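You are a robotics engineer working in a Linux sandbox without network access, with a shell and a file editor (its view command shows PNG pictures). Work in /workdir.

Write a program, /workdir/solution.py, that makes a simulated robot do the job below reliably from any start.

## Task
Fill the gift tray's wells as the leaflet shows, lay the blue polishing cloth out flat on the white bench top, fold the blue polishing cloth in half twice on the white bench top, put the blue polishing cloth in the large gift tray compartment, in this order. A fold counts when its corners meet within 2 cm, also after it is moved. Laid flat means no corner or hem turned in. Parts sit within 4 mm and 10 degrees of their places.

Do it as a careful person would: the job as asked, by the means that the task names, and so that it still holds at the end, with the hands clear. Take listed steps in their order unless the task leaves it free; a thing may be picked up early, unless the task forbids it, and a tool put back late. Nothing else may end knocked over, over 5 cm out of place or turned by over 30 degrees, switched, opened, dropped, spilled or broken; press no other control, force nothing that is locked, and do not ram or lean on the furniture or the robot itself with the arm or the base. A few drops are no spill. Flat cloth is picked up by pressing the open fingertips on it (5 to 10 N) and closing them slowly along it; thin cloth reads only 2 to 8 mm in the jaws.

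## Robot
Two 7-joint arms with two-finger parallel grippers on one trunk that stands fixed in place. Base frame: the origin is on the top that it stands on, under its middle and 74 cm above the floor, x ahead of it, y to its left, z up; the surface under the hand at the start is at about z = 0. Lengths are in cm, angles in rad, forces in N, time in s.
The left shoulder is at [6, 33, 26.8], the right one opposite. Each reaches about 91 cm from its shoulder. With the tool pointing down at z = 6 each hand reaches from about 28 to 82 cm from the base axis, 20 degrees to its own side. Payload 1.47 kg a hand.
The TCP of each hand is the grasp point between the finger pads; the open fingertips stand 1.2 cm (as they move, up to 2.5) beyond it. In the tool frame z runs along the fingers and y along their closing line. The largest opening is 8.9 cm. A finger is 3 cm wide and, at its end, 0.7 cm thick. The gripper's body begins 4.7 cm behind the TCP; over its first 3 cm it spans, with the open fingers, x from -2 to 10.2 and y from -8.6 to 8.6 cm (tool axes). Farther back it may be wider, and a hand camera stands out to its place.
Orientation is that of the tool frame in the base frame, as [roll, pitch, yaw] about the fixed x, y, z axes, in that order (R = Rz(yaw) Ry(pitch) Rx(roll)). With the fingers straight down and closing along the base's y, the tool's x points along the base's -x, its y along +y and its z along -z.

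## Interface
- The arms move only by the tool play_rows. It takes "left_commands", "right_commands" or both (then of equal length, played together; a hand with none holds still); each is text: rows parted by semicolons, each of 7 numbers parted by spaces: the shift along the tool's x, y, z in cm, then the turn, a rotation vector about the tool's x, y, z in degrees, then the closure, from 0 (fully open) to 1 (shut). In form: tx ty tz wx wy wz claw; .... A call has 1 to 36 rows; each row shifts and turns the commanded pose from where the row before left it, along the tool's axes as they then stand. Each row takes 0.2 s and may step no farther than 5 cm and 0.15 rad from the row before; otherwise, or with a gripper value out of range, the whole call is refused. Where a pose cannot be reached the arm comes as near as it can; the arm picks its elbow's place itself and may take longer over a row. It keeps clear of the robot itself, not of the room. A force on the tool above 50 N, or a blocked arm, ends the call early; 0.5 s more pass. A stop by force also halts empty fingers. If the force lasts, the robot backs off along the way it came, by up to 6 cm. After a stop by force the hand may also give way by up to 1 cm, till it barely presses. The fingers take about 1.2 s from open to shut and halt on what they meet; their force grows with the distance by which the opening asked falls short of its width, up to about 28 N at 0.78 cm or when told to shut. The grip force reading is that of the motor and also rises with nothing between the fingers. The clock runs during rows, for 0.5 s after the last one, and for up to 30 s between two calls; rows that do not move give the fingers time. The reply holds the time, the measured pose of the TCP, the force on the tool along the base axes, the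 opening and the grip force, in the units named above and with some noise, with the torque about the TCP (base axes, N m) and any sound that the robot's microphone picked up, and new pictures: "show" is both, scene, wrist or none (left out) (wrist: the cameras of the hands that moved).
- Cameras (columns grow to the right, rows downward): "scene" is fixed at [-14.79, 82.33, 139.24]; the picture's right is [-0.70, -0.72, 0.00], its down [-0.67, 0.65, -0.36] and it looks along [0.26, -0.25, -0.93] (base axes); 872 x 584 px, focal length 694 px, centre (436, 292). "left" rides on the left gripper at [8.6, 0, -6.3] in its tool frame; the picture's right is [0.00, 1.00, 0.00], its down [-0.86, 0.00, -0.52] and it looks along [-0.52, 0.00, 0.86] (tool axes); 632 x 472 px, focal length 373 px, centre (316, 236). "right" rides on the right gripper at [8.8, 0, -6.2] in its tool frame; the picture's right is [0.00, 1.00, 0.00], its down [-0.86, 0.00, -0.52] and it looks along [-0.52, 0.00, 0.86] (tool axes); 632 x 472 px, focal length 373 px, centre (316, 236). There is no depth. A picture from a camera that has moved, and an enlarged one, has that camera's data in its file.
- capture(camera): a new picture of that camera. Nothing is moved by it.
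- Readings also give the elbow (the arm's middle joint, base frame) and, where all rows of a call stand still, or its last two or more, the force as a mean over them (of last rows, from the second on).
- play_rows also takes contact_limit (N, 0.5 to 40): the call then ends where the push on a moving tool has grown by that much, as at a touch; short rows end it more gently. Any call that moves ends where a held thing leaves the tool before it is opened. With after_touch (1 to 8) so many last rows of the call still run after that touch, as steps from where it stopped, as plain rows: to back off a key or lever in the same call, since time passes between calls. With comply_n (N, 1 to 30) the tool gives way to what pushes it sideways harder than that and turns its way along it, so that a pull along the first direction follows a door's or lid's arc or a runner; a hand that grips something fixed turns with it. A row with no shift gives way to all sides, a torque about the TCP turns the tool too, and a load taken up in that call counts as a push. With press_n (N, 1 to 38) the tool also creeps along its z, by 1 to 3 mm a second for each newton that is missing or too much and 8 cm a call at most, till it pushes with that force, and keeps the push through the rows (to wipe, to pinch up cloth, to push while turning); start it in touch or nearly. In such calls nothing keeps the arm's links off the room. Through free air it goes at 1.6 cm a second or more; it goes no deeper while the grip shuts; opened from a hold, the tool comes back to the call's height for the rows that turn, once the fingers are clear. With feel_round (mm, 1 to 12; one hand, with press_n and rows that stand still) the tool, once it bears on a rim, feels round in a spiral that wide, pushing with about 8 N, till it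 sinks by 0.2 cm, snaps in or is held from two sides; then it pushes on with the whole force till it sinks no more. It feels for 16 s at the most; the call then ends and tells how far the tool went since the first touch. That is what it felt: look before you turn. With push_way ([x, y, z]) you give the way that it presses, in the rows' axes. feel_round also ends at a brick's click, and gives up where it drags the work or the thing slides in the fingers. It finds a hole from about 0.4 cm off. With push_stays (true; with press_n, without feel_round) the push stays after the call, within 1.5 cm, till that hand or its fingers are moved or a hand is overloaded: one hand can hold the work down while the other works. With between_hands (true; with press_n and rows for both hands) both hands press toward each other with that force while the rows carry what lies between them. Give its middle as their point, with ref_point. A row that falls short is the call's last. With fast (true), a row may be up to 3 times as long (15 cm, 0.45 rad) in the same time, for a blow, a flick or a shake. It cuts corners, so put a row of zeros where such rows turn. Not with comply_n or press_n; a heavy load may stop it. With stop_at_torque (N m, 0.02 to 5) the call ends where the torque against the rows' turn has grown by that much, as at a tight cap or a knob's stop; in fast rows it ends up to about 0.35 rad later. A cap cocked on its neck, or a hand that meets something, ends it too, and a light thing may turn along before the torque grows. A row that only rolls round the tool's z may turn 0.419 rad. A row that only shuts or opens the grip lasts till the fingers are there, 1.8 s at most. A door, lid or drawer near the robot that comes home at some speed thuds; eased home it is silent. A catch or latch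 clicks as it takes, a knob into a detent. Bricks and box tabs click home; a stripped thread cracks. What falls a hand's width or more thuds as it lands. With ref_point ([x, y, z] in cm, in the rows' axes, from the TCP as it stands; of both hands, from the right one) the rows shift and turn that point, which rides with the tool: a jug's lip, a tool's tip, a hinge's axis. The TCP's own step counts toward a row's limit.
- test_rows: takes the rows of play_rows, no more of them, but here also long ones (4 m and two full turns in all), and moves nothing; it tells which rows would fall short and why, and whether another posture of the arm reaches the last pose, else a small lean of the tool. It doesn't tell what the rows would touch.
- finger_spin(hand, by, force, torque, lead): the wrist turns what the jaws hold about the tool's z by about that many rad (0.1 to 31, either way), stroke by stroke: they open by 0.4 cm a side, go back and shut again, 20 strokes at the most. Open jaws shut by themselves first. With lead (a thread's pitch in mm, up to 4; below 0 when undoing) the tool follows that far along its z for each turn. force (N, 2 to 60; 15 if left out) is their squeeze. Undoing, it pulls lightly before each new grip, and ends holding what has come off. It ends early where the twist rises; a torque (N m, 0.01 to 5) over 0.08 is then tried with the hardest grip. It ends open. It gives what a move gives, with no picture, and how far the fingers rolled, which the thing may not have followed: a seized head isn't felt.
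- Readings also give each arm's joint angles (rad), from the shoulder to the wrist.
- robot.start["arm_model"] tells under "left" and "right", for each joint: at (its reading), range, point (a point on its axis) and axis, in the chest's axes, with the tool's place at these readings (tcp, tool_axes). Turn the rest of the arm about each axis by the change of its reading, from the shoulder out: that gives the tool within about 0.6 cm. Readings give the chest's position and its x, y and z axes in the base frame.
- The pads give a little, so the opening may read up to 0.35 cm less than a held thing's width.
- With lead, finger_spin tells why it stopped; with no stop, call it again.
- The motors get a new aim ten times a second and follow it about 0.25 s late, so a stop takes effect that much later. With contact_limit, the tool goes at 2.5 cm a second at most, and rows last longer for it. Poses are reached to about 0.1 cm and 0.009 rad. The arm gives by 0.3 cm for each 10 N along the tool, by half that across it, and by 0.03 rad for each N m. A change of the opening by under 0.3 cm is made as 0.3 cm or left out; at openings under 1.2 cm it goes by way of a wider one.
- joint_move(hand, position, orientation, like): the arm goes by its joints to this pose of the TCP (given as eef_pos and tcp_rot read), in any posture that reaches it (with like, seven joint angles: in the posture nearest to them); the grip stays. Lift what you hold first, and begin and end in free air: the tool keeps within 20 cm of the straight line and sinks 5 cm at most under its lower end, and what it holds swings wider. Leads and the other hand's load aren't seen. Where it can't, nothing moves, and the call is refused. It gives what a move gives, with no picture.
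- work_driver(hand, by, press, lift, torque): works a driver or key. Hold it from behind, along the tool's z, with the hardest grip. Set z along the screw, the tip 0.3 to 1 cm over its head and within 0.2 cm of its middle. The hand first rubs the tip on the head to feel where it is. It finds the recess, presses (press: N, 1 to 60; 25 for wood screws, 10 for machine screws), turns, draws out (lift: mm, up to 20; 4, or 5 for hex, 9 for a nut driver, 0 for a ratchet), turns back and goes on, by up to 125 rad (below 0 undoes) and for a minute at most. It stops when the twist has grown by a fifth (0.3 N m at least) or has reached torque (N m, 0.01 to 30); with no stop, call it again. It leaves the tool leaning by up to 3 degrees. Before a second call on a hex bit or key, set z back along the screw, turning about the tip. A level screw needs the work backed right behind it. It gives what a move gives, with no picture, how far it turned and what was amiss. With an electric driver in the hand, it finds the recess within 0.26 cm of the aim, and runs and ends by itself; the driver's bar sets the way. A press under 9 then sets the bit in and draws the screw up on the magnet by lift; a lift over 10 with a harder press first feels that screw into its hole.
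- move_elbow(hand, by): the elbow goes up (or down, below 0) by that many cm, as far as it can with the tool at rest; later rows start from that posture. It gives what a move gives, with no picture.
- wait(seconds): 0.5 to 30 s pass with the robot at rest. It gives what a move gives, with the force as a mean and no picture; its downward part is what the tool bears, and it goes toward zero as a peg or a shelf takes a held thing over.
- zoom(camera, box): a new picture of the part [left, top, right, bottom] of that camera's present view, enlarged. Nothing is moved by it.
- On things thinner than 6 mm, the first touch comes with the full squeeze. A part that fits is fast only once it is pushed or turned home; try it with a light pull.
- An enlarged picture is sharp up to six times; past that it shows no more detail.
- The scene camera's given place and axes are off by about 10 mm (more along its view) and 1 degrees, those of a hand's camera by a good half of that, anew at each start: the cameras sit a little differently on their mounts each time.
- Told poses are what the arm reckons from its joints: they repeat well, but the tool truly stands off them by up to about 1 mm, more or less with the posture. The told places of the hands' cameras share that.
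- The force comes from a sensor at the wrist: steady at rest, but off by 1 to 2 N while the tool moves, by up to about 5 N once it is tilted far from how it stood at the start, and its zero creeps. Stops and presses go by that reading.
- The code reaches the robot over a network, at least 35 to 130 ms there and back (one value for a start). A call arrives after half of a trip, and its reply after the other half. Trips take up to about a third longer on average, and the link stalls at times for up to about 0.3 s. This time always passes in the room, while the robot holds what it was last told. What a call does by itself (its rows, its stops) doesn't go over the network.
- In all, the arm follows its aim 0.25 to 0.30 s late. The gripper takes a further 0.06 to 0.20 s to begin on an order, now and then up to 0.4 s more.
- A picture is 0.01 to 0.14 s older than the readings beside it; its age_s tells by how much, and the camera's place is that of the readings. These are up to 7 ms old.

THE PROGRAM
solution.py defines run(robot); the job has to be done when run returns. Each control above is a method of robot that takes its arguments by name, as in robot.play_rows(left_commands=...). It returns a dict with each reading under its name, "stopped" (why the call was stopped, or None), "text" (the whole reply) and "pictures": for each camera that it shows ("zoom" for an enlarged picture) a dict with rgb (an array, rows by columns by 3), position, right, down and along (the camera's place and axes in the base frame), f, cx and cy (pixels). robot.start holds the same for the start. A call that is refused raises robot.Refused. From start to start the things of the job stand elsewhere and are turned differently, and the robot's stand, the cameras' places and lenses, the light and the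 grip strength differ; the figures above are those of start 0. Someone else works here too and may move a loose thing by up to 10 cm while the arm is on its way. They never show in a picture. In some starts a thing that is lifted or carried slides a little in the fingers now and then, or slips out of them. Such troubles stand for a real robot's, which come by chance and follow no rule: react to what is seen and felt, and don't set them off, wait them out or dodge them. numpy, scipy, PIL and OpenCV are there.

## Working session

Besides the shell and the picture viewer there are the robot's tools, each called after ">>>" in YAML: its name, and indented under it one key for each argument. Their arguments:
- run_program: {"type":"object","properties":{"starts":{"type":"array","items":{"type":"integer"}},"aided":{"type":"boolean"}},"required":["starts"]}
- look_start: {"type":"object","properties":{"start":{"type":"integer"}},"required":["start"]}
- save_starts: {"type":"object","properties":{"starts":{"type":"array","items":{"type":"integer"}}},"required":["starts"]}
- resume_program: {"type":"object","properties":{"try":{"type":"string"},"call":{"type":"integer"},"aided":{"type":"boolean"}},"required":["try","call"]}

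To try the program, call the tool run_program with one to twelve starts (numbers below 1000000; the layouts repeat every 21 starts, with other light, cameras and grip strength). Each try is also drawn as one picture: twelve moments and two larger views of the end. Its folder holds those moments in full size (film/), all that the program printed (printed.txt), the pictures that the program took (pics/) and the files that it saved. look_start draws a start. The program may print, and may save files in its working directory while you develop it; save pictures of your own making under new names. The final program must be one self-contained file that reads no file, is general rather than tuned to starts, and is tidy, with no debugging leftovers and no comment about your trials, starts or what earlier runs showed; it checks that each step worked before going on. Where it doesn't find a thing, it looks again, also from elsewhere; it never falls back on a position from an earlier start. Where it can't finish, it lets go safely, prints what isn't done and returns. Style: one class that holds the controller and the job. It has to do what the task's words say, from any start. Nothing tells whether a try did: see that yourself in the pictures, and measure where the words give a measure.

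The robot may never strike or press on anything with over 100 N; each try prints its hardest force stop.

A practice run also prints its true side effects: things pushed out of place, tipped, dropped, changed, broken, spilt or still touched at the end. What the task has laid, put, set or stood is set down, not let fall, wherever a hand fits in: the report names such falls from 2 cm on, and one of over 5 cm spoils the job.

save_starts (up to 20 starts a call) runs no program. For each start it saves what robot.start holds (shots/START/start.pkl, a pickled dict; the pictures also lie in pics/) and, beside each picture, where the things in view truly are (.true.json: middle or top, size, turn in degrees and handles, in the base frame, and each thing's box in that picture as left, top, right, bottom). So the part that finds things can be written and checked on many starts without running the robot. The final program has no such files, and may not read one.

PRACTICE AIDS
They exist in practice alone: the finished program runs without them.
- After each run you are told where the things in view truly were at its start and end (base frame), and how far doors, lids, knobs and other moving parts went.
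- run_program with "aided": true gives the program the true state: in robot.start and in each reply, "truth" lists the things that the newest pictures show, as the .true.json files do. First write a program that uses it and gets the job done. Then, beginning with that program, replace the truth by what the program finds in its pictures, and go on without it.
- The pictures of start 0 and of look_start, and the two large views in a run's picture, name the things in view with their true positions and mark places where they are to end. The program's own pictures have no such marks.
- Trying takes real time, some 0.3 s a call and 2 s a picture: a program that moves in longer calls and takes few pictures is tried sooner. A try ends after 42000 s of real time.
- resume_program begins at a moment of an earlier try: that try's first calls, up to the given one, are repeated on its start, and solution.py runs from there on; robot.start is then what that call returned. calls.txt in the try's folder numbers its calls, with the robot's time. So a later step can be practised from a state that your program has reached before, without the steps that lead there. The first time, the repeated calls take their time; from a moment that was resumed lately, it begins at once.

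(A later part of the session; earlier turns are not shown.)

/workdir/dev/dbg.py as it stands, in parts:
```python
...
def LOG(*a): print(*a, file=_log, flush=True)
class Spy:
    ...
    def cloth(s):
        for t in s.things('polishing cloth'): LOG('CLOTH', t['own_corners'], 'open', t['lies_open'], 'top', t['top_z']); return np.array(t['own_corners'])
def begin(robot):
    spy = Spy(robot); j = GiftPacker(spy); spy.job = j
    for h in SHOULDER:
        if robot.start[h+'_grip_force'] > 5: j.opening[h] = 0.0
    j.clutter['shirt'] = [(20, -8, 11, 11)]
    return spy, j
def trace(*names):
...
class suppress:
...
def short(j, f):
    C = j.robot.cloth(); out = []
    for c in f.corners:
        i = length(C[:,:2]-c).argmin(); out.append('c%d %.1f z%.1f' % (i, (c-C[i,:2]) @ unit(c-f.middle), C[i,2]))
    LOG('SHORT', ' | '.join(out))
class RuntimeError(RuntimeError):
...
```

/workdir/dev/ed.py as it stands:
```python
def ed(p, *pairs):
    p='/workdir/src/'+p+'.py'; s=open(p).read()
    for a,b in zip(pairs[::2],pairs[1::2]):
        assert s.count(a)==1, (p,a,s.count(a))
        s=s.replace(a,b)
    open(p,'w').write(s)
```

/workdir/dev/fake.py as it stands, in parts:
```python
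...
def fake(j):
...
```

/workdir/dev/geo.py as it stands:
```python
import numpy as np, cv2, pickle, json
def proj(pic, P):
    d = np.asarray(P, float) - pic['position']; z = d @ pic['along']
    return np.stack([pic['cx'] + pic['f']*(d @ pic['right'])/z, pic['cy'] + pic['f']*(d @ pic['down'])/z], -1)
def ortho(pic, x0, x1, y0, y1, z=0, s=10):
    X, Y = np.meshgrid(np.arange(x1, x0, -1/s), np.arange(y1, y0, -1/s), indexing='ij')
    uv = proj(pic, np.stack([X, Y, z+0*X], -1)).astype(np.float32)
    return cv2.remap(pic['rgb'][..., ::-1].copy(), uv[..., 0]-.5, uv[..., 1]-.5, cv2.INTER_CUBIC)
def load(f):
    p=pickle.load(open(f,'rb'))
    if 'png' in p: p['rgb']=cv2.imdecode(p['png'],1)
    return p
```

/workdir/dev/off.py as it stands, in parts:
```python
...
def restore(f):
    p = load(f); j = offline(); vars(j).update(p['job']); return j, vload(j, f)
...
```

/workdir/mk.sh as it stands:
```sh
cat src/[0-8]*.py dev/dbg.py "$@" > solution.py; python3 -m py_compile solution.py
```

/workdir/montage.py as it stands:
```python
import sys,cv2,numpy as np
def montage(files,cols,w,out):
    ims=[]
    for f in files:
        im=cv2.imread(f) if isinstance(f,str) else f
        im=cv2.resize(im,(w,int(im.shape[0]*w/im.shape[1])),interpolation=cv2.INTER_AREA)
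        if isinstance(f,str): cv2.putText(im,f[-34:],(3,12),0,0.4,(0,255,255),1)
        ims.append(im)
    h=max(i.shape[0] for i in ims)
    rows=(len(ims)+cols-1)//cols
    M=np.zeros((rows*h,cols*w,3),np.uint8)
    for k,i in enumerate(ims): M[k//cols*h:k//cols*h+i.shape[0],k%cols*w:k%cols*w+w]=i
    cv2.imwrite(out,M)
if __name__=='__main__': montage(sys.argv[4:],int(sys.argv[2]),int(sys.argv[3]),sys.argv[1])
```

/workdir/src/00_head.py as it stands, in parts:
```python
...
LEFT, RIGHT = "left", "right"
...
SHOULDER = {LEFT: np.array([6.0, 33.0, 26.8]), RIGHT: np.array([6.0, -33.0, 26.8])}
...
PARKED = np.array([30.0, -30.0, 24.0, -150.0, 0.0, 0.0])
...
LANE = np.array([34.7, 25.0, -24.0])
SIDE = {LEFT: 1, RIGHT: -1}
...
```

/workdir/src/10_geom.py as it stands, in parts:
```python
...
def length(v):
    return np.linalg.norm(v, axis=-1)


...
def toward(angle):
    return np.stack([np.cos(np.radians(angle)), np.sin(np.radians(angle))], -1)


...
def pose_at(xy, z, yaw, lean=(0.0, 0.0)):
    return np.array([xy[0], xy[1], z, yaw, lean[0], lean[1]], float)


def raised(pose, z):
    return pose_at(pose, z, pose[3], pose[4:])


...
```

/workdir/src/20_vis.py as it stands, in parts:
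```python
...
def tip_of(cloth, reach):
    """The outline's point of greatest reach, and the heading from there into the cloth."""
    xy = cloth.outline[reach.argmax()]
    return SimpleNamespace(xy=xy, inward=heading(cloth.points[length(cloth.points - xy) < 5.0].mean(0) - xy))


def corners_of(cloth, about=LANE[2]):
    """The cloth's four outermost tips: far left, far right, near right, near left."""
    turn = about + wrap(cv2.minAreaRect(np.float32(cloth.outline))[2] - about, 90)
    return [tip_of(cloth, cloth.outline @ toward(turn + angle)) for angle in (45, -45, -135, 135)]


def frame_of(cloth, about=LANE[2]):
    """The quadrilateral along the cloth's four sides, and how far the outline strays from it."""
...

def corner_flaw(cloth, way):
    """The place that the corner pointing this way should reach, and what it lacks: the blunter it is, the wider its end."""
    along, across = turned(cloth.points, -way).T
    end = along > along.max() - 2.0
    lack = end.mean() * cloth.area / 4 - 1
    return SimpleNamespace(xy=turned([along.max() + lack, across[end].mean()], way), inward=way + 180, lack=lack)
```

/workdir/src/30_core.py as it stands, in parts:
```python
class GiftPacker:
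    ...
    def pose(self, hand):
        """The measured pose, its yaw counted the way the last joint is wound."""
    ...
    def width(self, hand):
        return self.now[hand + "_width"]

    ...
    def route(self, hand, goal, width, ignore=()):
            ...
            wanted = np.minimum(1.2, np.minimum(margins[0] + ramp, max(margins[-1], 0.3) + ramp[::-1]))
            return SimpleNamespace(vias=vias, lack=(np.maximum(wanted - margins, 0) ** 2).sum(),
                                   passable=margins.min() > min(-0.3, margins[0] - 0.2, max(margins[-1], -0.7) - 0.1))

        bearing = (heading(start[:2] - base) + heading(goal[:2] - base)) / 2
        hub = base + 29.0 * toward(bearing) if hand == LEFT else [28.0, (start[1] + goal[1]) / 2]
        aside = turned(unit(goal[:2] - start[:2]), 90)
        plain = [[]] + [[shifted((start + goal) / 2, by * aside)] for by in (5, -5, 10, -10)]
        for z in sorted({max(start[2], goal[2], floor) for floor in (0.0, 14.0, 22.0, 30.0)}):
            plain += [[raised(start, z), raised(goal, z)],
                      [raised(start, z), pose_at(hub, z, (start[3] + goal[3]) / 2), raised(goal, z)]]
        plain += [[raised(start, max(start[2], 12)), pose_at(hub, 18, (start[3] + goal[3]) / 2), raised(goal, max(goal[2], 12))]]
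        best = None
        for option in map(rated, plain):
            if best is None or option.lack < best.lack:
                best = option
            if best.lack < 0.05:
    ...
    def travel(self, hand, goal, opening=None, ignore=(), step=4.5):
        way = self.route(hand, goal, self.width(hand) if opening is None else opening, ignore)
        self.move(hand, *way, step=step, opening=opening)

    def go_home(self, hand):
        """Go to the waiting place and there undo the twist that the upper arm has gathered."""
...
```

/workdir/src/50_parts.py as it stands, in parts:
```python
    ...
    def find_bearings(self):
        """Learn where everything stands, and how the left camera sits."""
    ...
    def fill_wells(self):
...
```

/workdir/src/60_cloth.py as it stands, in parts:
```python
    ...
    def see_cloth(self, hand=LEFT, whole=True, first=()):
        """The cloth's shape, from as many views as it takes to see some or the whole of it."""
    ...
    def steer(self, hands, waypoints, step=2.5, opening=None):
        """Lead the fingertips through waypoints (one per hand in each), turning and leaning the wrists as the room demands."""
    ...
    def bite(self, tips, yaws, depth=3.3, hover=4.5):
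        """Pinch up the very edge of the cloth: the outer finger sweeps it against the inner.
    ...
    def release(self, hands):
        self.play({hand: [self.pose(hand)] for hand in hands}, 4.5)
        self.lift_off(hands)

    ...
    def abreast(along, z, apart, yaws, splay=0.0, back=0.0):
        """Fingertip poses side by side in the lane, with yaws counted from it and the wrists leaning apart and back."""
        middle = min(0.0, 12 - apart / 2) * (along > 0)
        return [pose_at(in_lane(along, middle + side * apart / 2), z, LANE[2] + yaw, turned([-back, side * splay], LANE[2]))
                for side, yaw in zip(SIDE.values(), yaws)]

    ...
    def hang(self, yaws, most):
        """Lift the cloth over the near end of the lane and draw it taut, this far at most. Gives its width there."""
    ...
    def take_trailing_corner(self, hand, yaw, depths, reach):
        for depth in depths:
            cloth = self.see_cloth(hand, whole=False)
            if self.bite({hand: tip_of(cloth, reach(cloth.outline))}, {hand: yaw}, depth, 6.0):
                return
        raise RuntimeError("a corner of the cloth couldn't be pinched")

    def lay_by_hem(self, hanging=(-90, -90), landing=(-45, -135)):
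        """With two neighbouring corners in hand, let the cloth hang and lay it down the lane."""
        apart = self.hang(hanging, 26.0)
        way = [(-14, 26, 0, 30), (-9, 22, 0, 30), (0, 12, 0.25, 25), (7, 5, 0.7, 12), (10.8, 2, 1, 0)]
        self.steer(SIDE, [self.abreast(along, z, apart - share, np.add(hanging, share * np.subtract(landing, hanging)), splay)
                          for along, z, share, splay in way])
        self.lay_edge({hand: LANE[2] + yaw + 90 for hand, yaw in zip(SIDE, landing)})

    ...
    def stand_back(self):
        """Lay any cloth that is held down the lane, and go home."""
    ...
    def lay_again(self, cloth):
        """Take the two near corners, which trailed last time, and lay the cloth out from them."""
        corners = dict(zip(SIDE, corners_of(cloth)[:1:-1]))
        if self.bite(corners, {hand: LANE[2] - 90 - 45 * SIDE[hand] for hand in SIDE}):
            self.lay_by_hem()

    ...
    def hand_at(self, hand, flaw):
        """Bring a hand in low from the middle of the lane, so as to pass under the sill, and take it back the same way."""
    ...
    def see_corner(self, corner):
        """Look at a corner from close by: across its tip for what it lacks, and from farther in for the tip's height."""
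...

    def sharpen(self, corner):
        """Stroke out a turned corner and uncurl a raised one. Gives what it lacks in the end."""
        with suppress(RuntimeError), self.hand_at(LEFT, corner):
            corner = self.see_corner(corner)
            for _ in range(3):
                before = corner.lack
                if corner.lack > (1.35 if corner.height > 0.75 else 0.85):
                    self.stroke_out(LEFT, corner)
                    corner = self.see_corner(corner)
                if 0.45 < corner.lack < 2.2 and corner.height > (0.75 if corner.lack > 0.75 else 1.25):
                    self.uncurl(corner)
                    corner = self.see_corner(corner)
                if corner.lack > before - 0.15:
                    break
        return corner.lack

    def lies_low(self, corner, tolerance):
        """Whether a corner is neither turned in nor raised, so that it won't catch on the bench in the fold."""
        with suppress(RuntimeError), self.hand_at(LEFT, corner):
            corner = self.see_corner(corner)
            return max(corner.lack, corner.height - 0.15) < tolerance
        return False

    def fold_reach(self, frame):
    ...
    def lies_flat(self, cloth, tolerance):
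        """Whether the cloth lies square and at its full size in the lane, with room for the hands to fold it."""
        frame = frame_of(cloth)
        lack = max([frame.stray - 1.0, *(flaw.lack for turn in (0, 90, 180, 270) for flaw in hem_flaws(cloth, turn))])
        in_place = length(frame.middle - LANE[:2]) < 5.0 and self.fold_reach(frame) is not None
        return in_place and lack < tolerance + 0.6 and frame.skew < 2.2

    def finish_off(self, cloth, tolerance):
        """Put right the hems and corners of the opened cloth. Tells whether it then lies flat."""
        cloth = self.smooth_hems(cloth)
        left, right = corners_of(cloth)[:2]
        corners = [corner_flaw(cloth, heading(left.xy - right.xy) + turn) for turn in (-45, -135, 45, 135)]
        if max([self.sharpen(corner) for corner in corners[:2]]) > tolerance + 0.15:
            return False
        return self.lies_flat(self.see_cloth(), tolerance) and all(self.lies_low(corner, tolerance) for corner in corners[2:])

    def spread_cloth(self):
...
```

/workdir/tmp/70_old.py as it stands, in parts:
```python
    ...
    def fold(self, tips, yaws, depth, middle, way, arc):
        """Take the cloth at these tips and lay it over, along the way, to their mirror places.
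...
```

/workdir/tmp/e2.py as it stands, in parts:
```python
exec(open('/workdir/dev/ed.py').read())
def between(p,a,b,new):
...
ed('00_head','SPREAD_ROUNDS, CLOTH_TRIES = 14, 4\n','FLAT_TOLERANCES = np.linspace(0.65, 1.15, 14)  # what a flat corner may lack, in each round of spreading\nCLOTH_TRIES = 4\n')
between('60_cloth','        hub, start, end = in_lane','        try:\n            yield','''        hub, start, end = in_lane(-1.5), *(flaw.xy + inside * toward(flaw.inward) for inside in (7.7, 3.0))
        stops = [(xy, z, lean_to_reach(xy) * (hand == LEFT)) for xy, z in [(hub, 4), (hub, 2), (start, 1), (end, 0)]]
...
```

```bash
cd /workdir && python3 - <<'EOF'
exec(open('dev/ed.py').read())
ed('20_vis', 'def corner_flaw(cloth, way):', 'def corner_flaw(cloth, way, most=np.inf):',
 'lack = end.mean() * cloth.area / 4 - 1\n', 'lack = min(end.mean() * cloth.area / 4 - 1, most)\n')
ed('30_core', '(0.0, 14.0, 22.0, 30.0)', '(0.0, 10.5, 14.0, 22.0, 30.0)')
ed('60_cloth', '''        corners = dict(zip(SIDE, corners_of(cloth)[:1:-1]))
''', '''        corners = {hand: corner_flaw(cloth, tip.inward + 180, 1.5) for hand, tip in zip(SIDE, corners_of(cloth)[:1:-1])}
''',
'''    def sharpen(self, corner):
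        """Stroke out a turned corner and uncurl a raised one. Gives what it lacks in the end."""
''', '''    def sharpen(self, corner, most, highest):
        """Stroke out a turned corner and uncurl a raised one. Tells whether its lack and height end within these bounds."""
        corner.height = 0.0
''',
'''                if 0.45 < corner.lack < 2.2 and corner.height > (0.75 if corner.lack > 0.75 else 1.25):
''', '''                if corner.lack < 2.2 and corner.height > min(highest, np.interp(corner.lack, [0.3, 0.75], [1.7, 0.75])):
''',
'''        return corner.lack

    def lies_low(self, corner, tolerance):
        """Whether a corner is neither turned in nor raised, so that it won't catch on the bench in the fold."""
        with suppress(RuntimeError), self.hand_at(LEFT, corner):
            corner = self.see_corner(corner)
            return max(corner.lack, corner.height - 0.15) < tolerance
        return False
''', '''        return corner.lack < most and corner.height < highest
''',
'''        if max([self.sharpen(corner) for corner in corners[:2]]) > tolerance + 0.15:
            return False
        return self.lies_flat(self.see_cloth(), tolerance) and all(self.lies_low(corner, tolerance) for corner in corners[2:])
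''', '''        # The near corners have to lie the lower, since they are drawn over the bench in the fold.
        return (all([self.sharpen(corner, tolerance + 0.15, tolerance + 1.0) for corner in corners[:2]])
                and self.lies_flat(self.see_cloth(), tolerance)
                and all(self.sharpen(corner, tolerance, tolerance + 0.25) for corner in corners[2:]))
''')
EOF
cat > dev/e48.py <<'EOF'
import os
K = int(os.getcwd().split('start')[-1])
def draw_out(self, cloth):
        tips = [tip_of(cloth, cloth.outline @ toward(angle)) for angle in range(0, 360, 30)]
        tips.sort(key=lambda tip: max(0, abs(length(tip.xy - SHOULDER[LEFT][:2]) - 33) - 9) - length(tip.xy - cloth.middle) + self.random.normal())
        self.travel(RIGHT, PARKED)
        for tip in tips:
            with suppress(RuntimeError):
                self.bite({LEFT: tip}, {LEFT: -120}, hover=7.5); LOG('HEAPTIP', tip.xy, tip.inward, self.pose(LEFT)[3], self.width(LEFT))
                break
        if self.opening[LEFT] > 0:
            raise RuntimeError("the cloth couldn't be pinched")
        yaw = LANE[2] - 70 - [0, 0, 170][K % 3]
        self.steer([LEFT], [[raised(self.tips(LEFT), 9)], [pose_at((31, 37), 42, yaw)], [pose_at((30, 6), 42, yaw)]], 3.5)
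        self.steer([LEFT], [[pose_at(xy, z, yaw)] for xy, z in [((30, 9), 36), ((32, 42), 4), ((32.5, 48), 1)]])
def open_out(self, cloth):
    draw_out(self, cloth)
    self.take_trailing_corner(RIGHT, -10, (3.5, 4.2, 4.9), lambda outline: length(outline - self.tips(LEFT)[:2]))
    yaws = (-70, [-90, -180, -90][K % 3])
    apart = self.hang(yaws, 29.0); self.robot.capture(camera=LEFT)
    self.steer(SIDE, [self.abreast(along, z, apart, yaws, splay, back)
                      for along, z, splay, back in [(-15, 20, 25, 0), (1, 7, 10, 10), (14, 1, 0, 20)]])
    self.release([LEFT])
    self.take_trailing_corner(LEFT, LANE[2] - 90, (2.3, 3.3, 4.0)[K % 2:], lambda outline: -outline @ toward(LANE[2]))
    spans = {}
    for yaw in (-235, -90)[::-1 if K % 3 == 2 else 1]:
        spans[yaw] = self.hang((-90, yaw), 26.0); self.robot.capture(camera=LEFT); LOG('SPAN', yaw, spans[yaw], self.width(LEFT), self.width(RIGHT))
        if spans[yaw] > 24.5: break
    yaw = max(spans, key=spans.get)
    self.lay_by_hem((-90, yaw), (-45, max(yaw - 45, -262)))
@guarded
def run(robot):
    s, j = begin(robot); j.clutter = {}; trace('hang', 'bite', 'finish_off')
    j.find_bearings()
    with suppress(RuntimeError): j.fill_wells()
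    j.go_home(LEFT); del j.clutter['cloth']; LOG('FILLED')
    for k in range(2):
        with suppress(RuntimeError):
            j.stand_back(); open_out(j, j.see_cloth()); break
    j.stand_back(); cloth = j.see_cloth(); short(j, frame_of(cloth))
EOF
sh mk.sh dev/e48.py; cat dev/fake.py
```

```text
class Fake:
    """kinematic stand-in"""
    def __init__(s,j): s.j=j
def fake(j):
    import time
    t=[time.time()]
    def play(paths,openings=None,**o):
        m=j.margins({h:np.array(p) for h,p in paths.items()}).min()
        for h,p in paths.items():
            p=np.array(p); st=np.vstack([j.pose(h),p]); A=axes_of(st)
            assert length(np.diff(st[:,:3],axis=0)).max()<5 and Rotation.from_matrix(A[:-1].transpose(0,2,1)@A[1:]).magnitude().max()<0.15
            if openings is not None: j.opening[h]=np.ravel(openings)[-1]; j.now[h+'_width']=max(0.3,j.opening[h])
            p[-1,2]=max(p[-1,2],2.5*-axes_of(p[-1])[2,2])
            j.now[h+'_joint angles']=sweep(h,j.now[h+'_joint angles'],p,1,[]).joints; j.now[h+'_eef_pos']=p[-1,:3]; j.now[h+'_tcp_rot']=Rotation.from_matrix(axes_of(p[-1])).as_euler('xyz')
        import traceback
        print('%.0fs'%(time.time()-t[0]),'>'.join(x.name for x in traceback.extract_stack()[-5:-1] if x.name not in('<module>','follow','move'))[-40:],'m=%.1f'%m,*[np.round(j.pose(h)).astype(int) for h in paths]); t[0]=time.time(); return False
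    j.play=play
def explain(j,h,way,width=4.6):
    lead=j.steps([j.pose(h),way[0]],8.0,25.0); P_=np.array([*lead,*j.steps(way,1.5)]); a=sweep(h,j.now[h+'_joint angles'],P_,width,[]); n=len(lead)-1
    print(np.round(way[0]),'joint %.1f room %.1f clutter %.1f'%(a.room[n:].min(),(j.room_distance(a.centres)-a.radii)[n:].min(),(j.clutter_distance(a.centres)-a.radii)[n:].min()),'all %.1f'%j.margin({h:way},width),a.joints)
_bw=GiftPacker.best_way
def bw(j,h,ways,width,*a,**k):
    try: return _bw(j,h,ways,width,*a,**k)
    except RuntimeError:
        print(j.now[h+'_joint angles'])
        for w in ways[:6]: explain(j,h,w,width)
        raise
GiftPacker.best_way=bw
def _gh(j,h):
    j.travel(h,HOME[h]); home=HOME[h]; q=[np.radians(heading(home[:2] - SHOULDER[h][:2])) * JOINT_SENSE[h][0], -0.3, 0.0, 2.3, 0.0, 1.1, 0.0]
    j.now[h+'_joint angles']=sweep(h,q,np.tile(home,(3,1)),OPEN,[]).joints
GiftPacker.go_home=_gh
```

```bash
cd /workdir && cat > tmp/t.py <<'EOF'
exec(open('dev/off.py').read()); exec(open('dev/fake.py').read())
for hy,ly in ((-235,-262),(-225,-255)):
    j,v=restore('runs/103_start14/c208.pkl'); fake(j); j.robot=SimpleNamespace(move_elbow=lambda **k:{})
    j.go_home(LEFT)
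    j.bite({LEFT:SimpleNamespace(xy=np.array([30.6,24.3]),inward=-24)},{LEFT:-114},3.3,6.0)
    try: j.lay_by_hem((-90,hy),(-45,ly))
    except RuntimeError as e: print(e)
j,v=restore('runs/103_start14/c182.pkl'); fake(j); j.robot=SimpleNamespace(move_elbow=lambda **k:{})
j.go_home(LEFT); j.travel(RIGHT,PARKED); j.bite({LEFT:SimpleNamespace(xy=np.array([30,37.]),inward=140)},{LEFT:-120},hover=7.5)
yaw=-264; self=j
self.steer([LEFT], [[raised(self.tips(LEFT), 9)], [pose_at((31, 37), 42, yaw)], [pose_at((30, 6), 42, yaw)]], 3.5)
self.steer([LEFT], [[pose_at(xy, z, yaw)] for xy, z in [((30, 9), 36), ((32, 42), 4), ((32.5, 48), 1)]])
EOF
ls runs/103_start14 | tail -12 | tr '\n' ' '; python3 tmp/t.py
```

```text
c178.pkl c182.pkl c194.pkl c208.pkl c227.pkl calls.txt film film.png log.txt pics printed.txt solution.py 0s _gh>travel m=3.2 [  32   58   24 -135    0    0]
0s touch_down>travel m=2.9 [  32   24    8 -114    0    0]
0s bite>touch_down m=2.4 [  32   24    3 -114    0    0]
0s bite>touch_down m=2.6 [  32   24    3 -114    0    0]
0s bite>pinch m=2.6 [  34   23    3 -114    0    0]
0s lay_by_hem>hang>steer m=0.2 [  24   41   31 -114   12   27] [  16   22   31 -258   -9  -28]
0s lay_by_hem>hang m=-0.9 [  26   44   31 -114   12   27] [  14   19   31 -258   -9  -28]
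1s lay_by_hem>steer m=0.2 [ 49  32   4 -66 -14  -1] [  39    9    5 -286    0    0]
0s lay_by_hem>lay_edge m=0.5 [ 49  32   4 -66 -14  -1] [  39    9    5 -286    0    0]
0s lay_by_hem>lay_edge>steer m=0.1 [ 48  31   4 -60   1 -11] [  41    9    4 -284   -1    3]
[-0.27  0.23  0.38  2.37 -0.46  0.65  2.57]
[ 48.  31.   4. -69.  -7.  -3.] joint 7.1 room -2.3 clutter 23.3 all -2.3 [-0.42  0.31  0.42  2.37 -0.3   0.47  2.19]
[ 48.  31.   4. -69.  -6.  -5.] joint 6.0 room -1.9 clutter 24.0 all -1.9 [-0.38  0.32  0.4   2.34 -0.38  0.52  2.27]
[ 48.  31.   4. -69.  -8.   0.] joint 7.0 room -2.4 clutter 22.6 all -2.4 [-0.45  0.31  0.44  2.39 -0.22  0.43  2.1 ]
[ 48.  31.   4. -69.  -5.  -8.] joint 5.1 room -1.4 clutter 24.8 all -1.4 [-0.34  0.33  0.39  2.32 -0.44  0.57  2.34]
[ 48.  31.   4. -69.  -9.   3.] joint 6.8 room -2.5 clutter 22.0 all -2.5 [-0.49  0.3   0.46  2.41 -0.11  0.39  1.99]
0s lay_edge>lift_off>steer m=0.1 [ 47  31   7 -63 -14   7] [  40    8    7 -284  -14   -9]
0s _gh>travel m=3.2 [  32   58   24 -135    0    0]
0s touch_down>travel m=2.9 [  32   24    8 -114    0    0]
0s bite>touch_down m=2.4 [  32   24    3 -114    0    0]
0s bite>touch_down m=2.6 [  32   24    3 -114    0    0]
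0s bite>pinch m=2.6 [  34   23    3 -114    0    0]
0s lay_by_hem>hang>steer m=1.0 [  24   41   31 -114   12   27] [  16   22   31 -249  -12  -27]
0s lay_by_hem>hang m=-0.3 [  26   44   31 -114   12   27] [  14   19   31 -249  -12  -27]
1s lay_by_hem>steer m=0.2 [ 49  32   4 -66 -14  -1] [  39    9    5 -279    0    0]
0s lay_by_hem>lay_edge m=0.5 [ 49  32   4 -66 -14  -1] [  39    9    5 -279    0    0]
0s lay_by_hem>lay_edge>steer m=0.1 [ 48  31   4 -61  -5  -9] [  41    9    4 -278   -1    4]
[-0.29  0.17  0.37  2.48 -0.51  0.47  2.61]
[ 48.  31.   4. -69.  -7.  -3.] joint 7.2 room -2.3 clutter 23.3 all -2.3 [-0.41  0.31  0.42  2.37 -0.3   0.47  2.19]
[ 48.  31.   4. -69.  -6.  -5.] joint 6.0 room -1.9 clutter 24.0 all -1.9 [-0.38  0.32  0.4   2.34 -0.38  0.52  2.27]
[ 48.  31.   4. -69.  -8.   0.] joint 7.1 room -2.4 clutter 22.6 all -2.4 [-0.46  0.31  0.44  2.39 -0.22  0.43  2.1 ]
[ 48.  31.   4. -69.  -5.  -8.] joint 5.1 room -1.4 clutter 24.8 all -1.4 [-0.34  0.33  0.39  2.32 -0.44  0.57  2.34]
[ 48.  31.   4. -69.  -9.   3.] joint 6.8 room -2.5 clutter 22.0 all -2.5 [-0.5   0.3   0.47  2.41 -0.12  0.39  2.  ]
0s lay_edge>lift_off>steer m=0.1 [ 47  31   7 -63 -20   9] [  40    8    7 -278  -14   -9]
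0s _gh>travel m=3.0 [  32   58   24 -135    0    0]
0s travel m=2.2 [  30  -30   24 -150    0    0]
0s touch_down>travel m=1.8 [  29   38   10 -130    0    0]
0s bite>touch_down m=0.5 [  29   38    3 -130    0    0]
0s bite>touch_down m=0.7 [  29   38    2 -130    0    0]
0s bite>pinch m=-0.3 [  27   39    2 -130    0    0]
0s steer m=0.4 [  30    6   45 -264    0    0]
0s steer m=2.6 [  32   48    4 -264    0    0]
```

```bash
cd /workdir && sed -i 's/(-235, -90)/(-226, -90)/' dev/e48.py && sh mk.sh dev/e48.py
```

```text
(no output)
```

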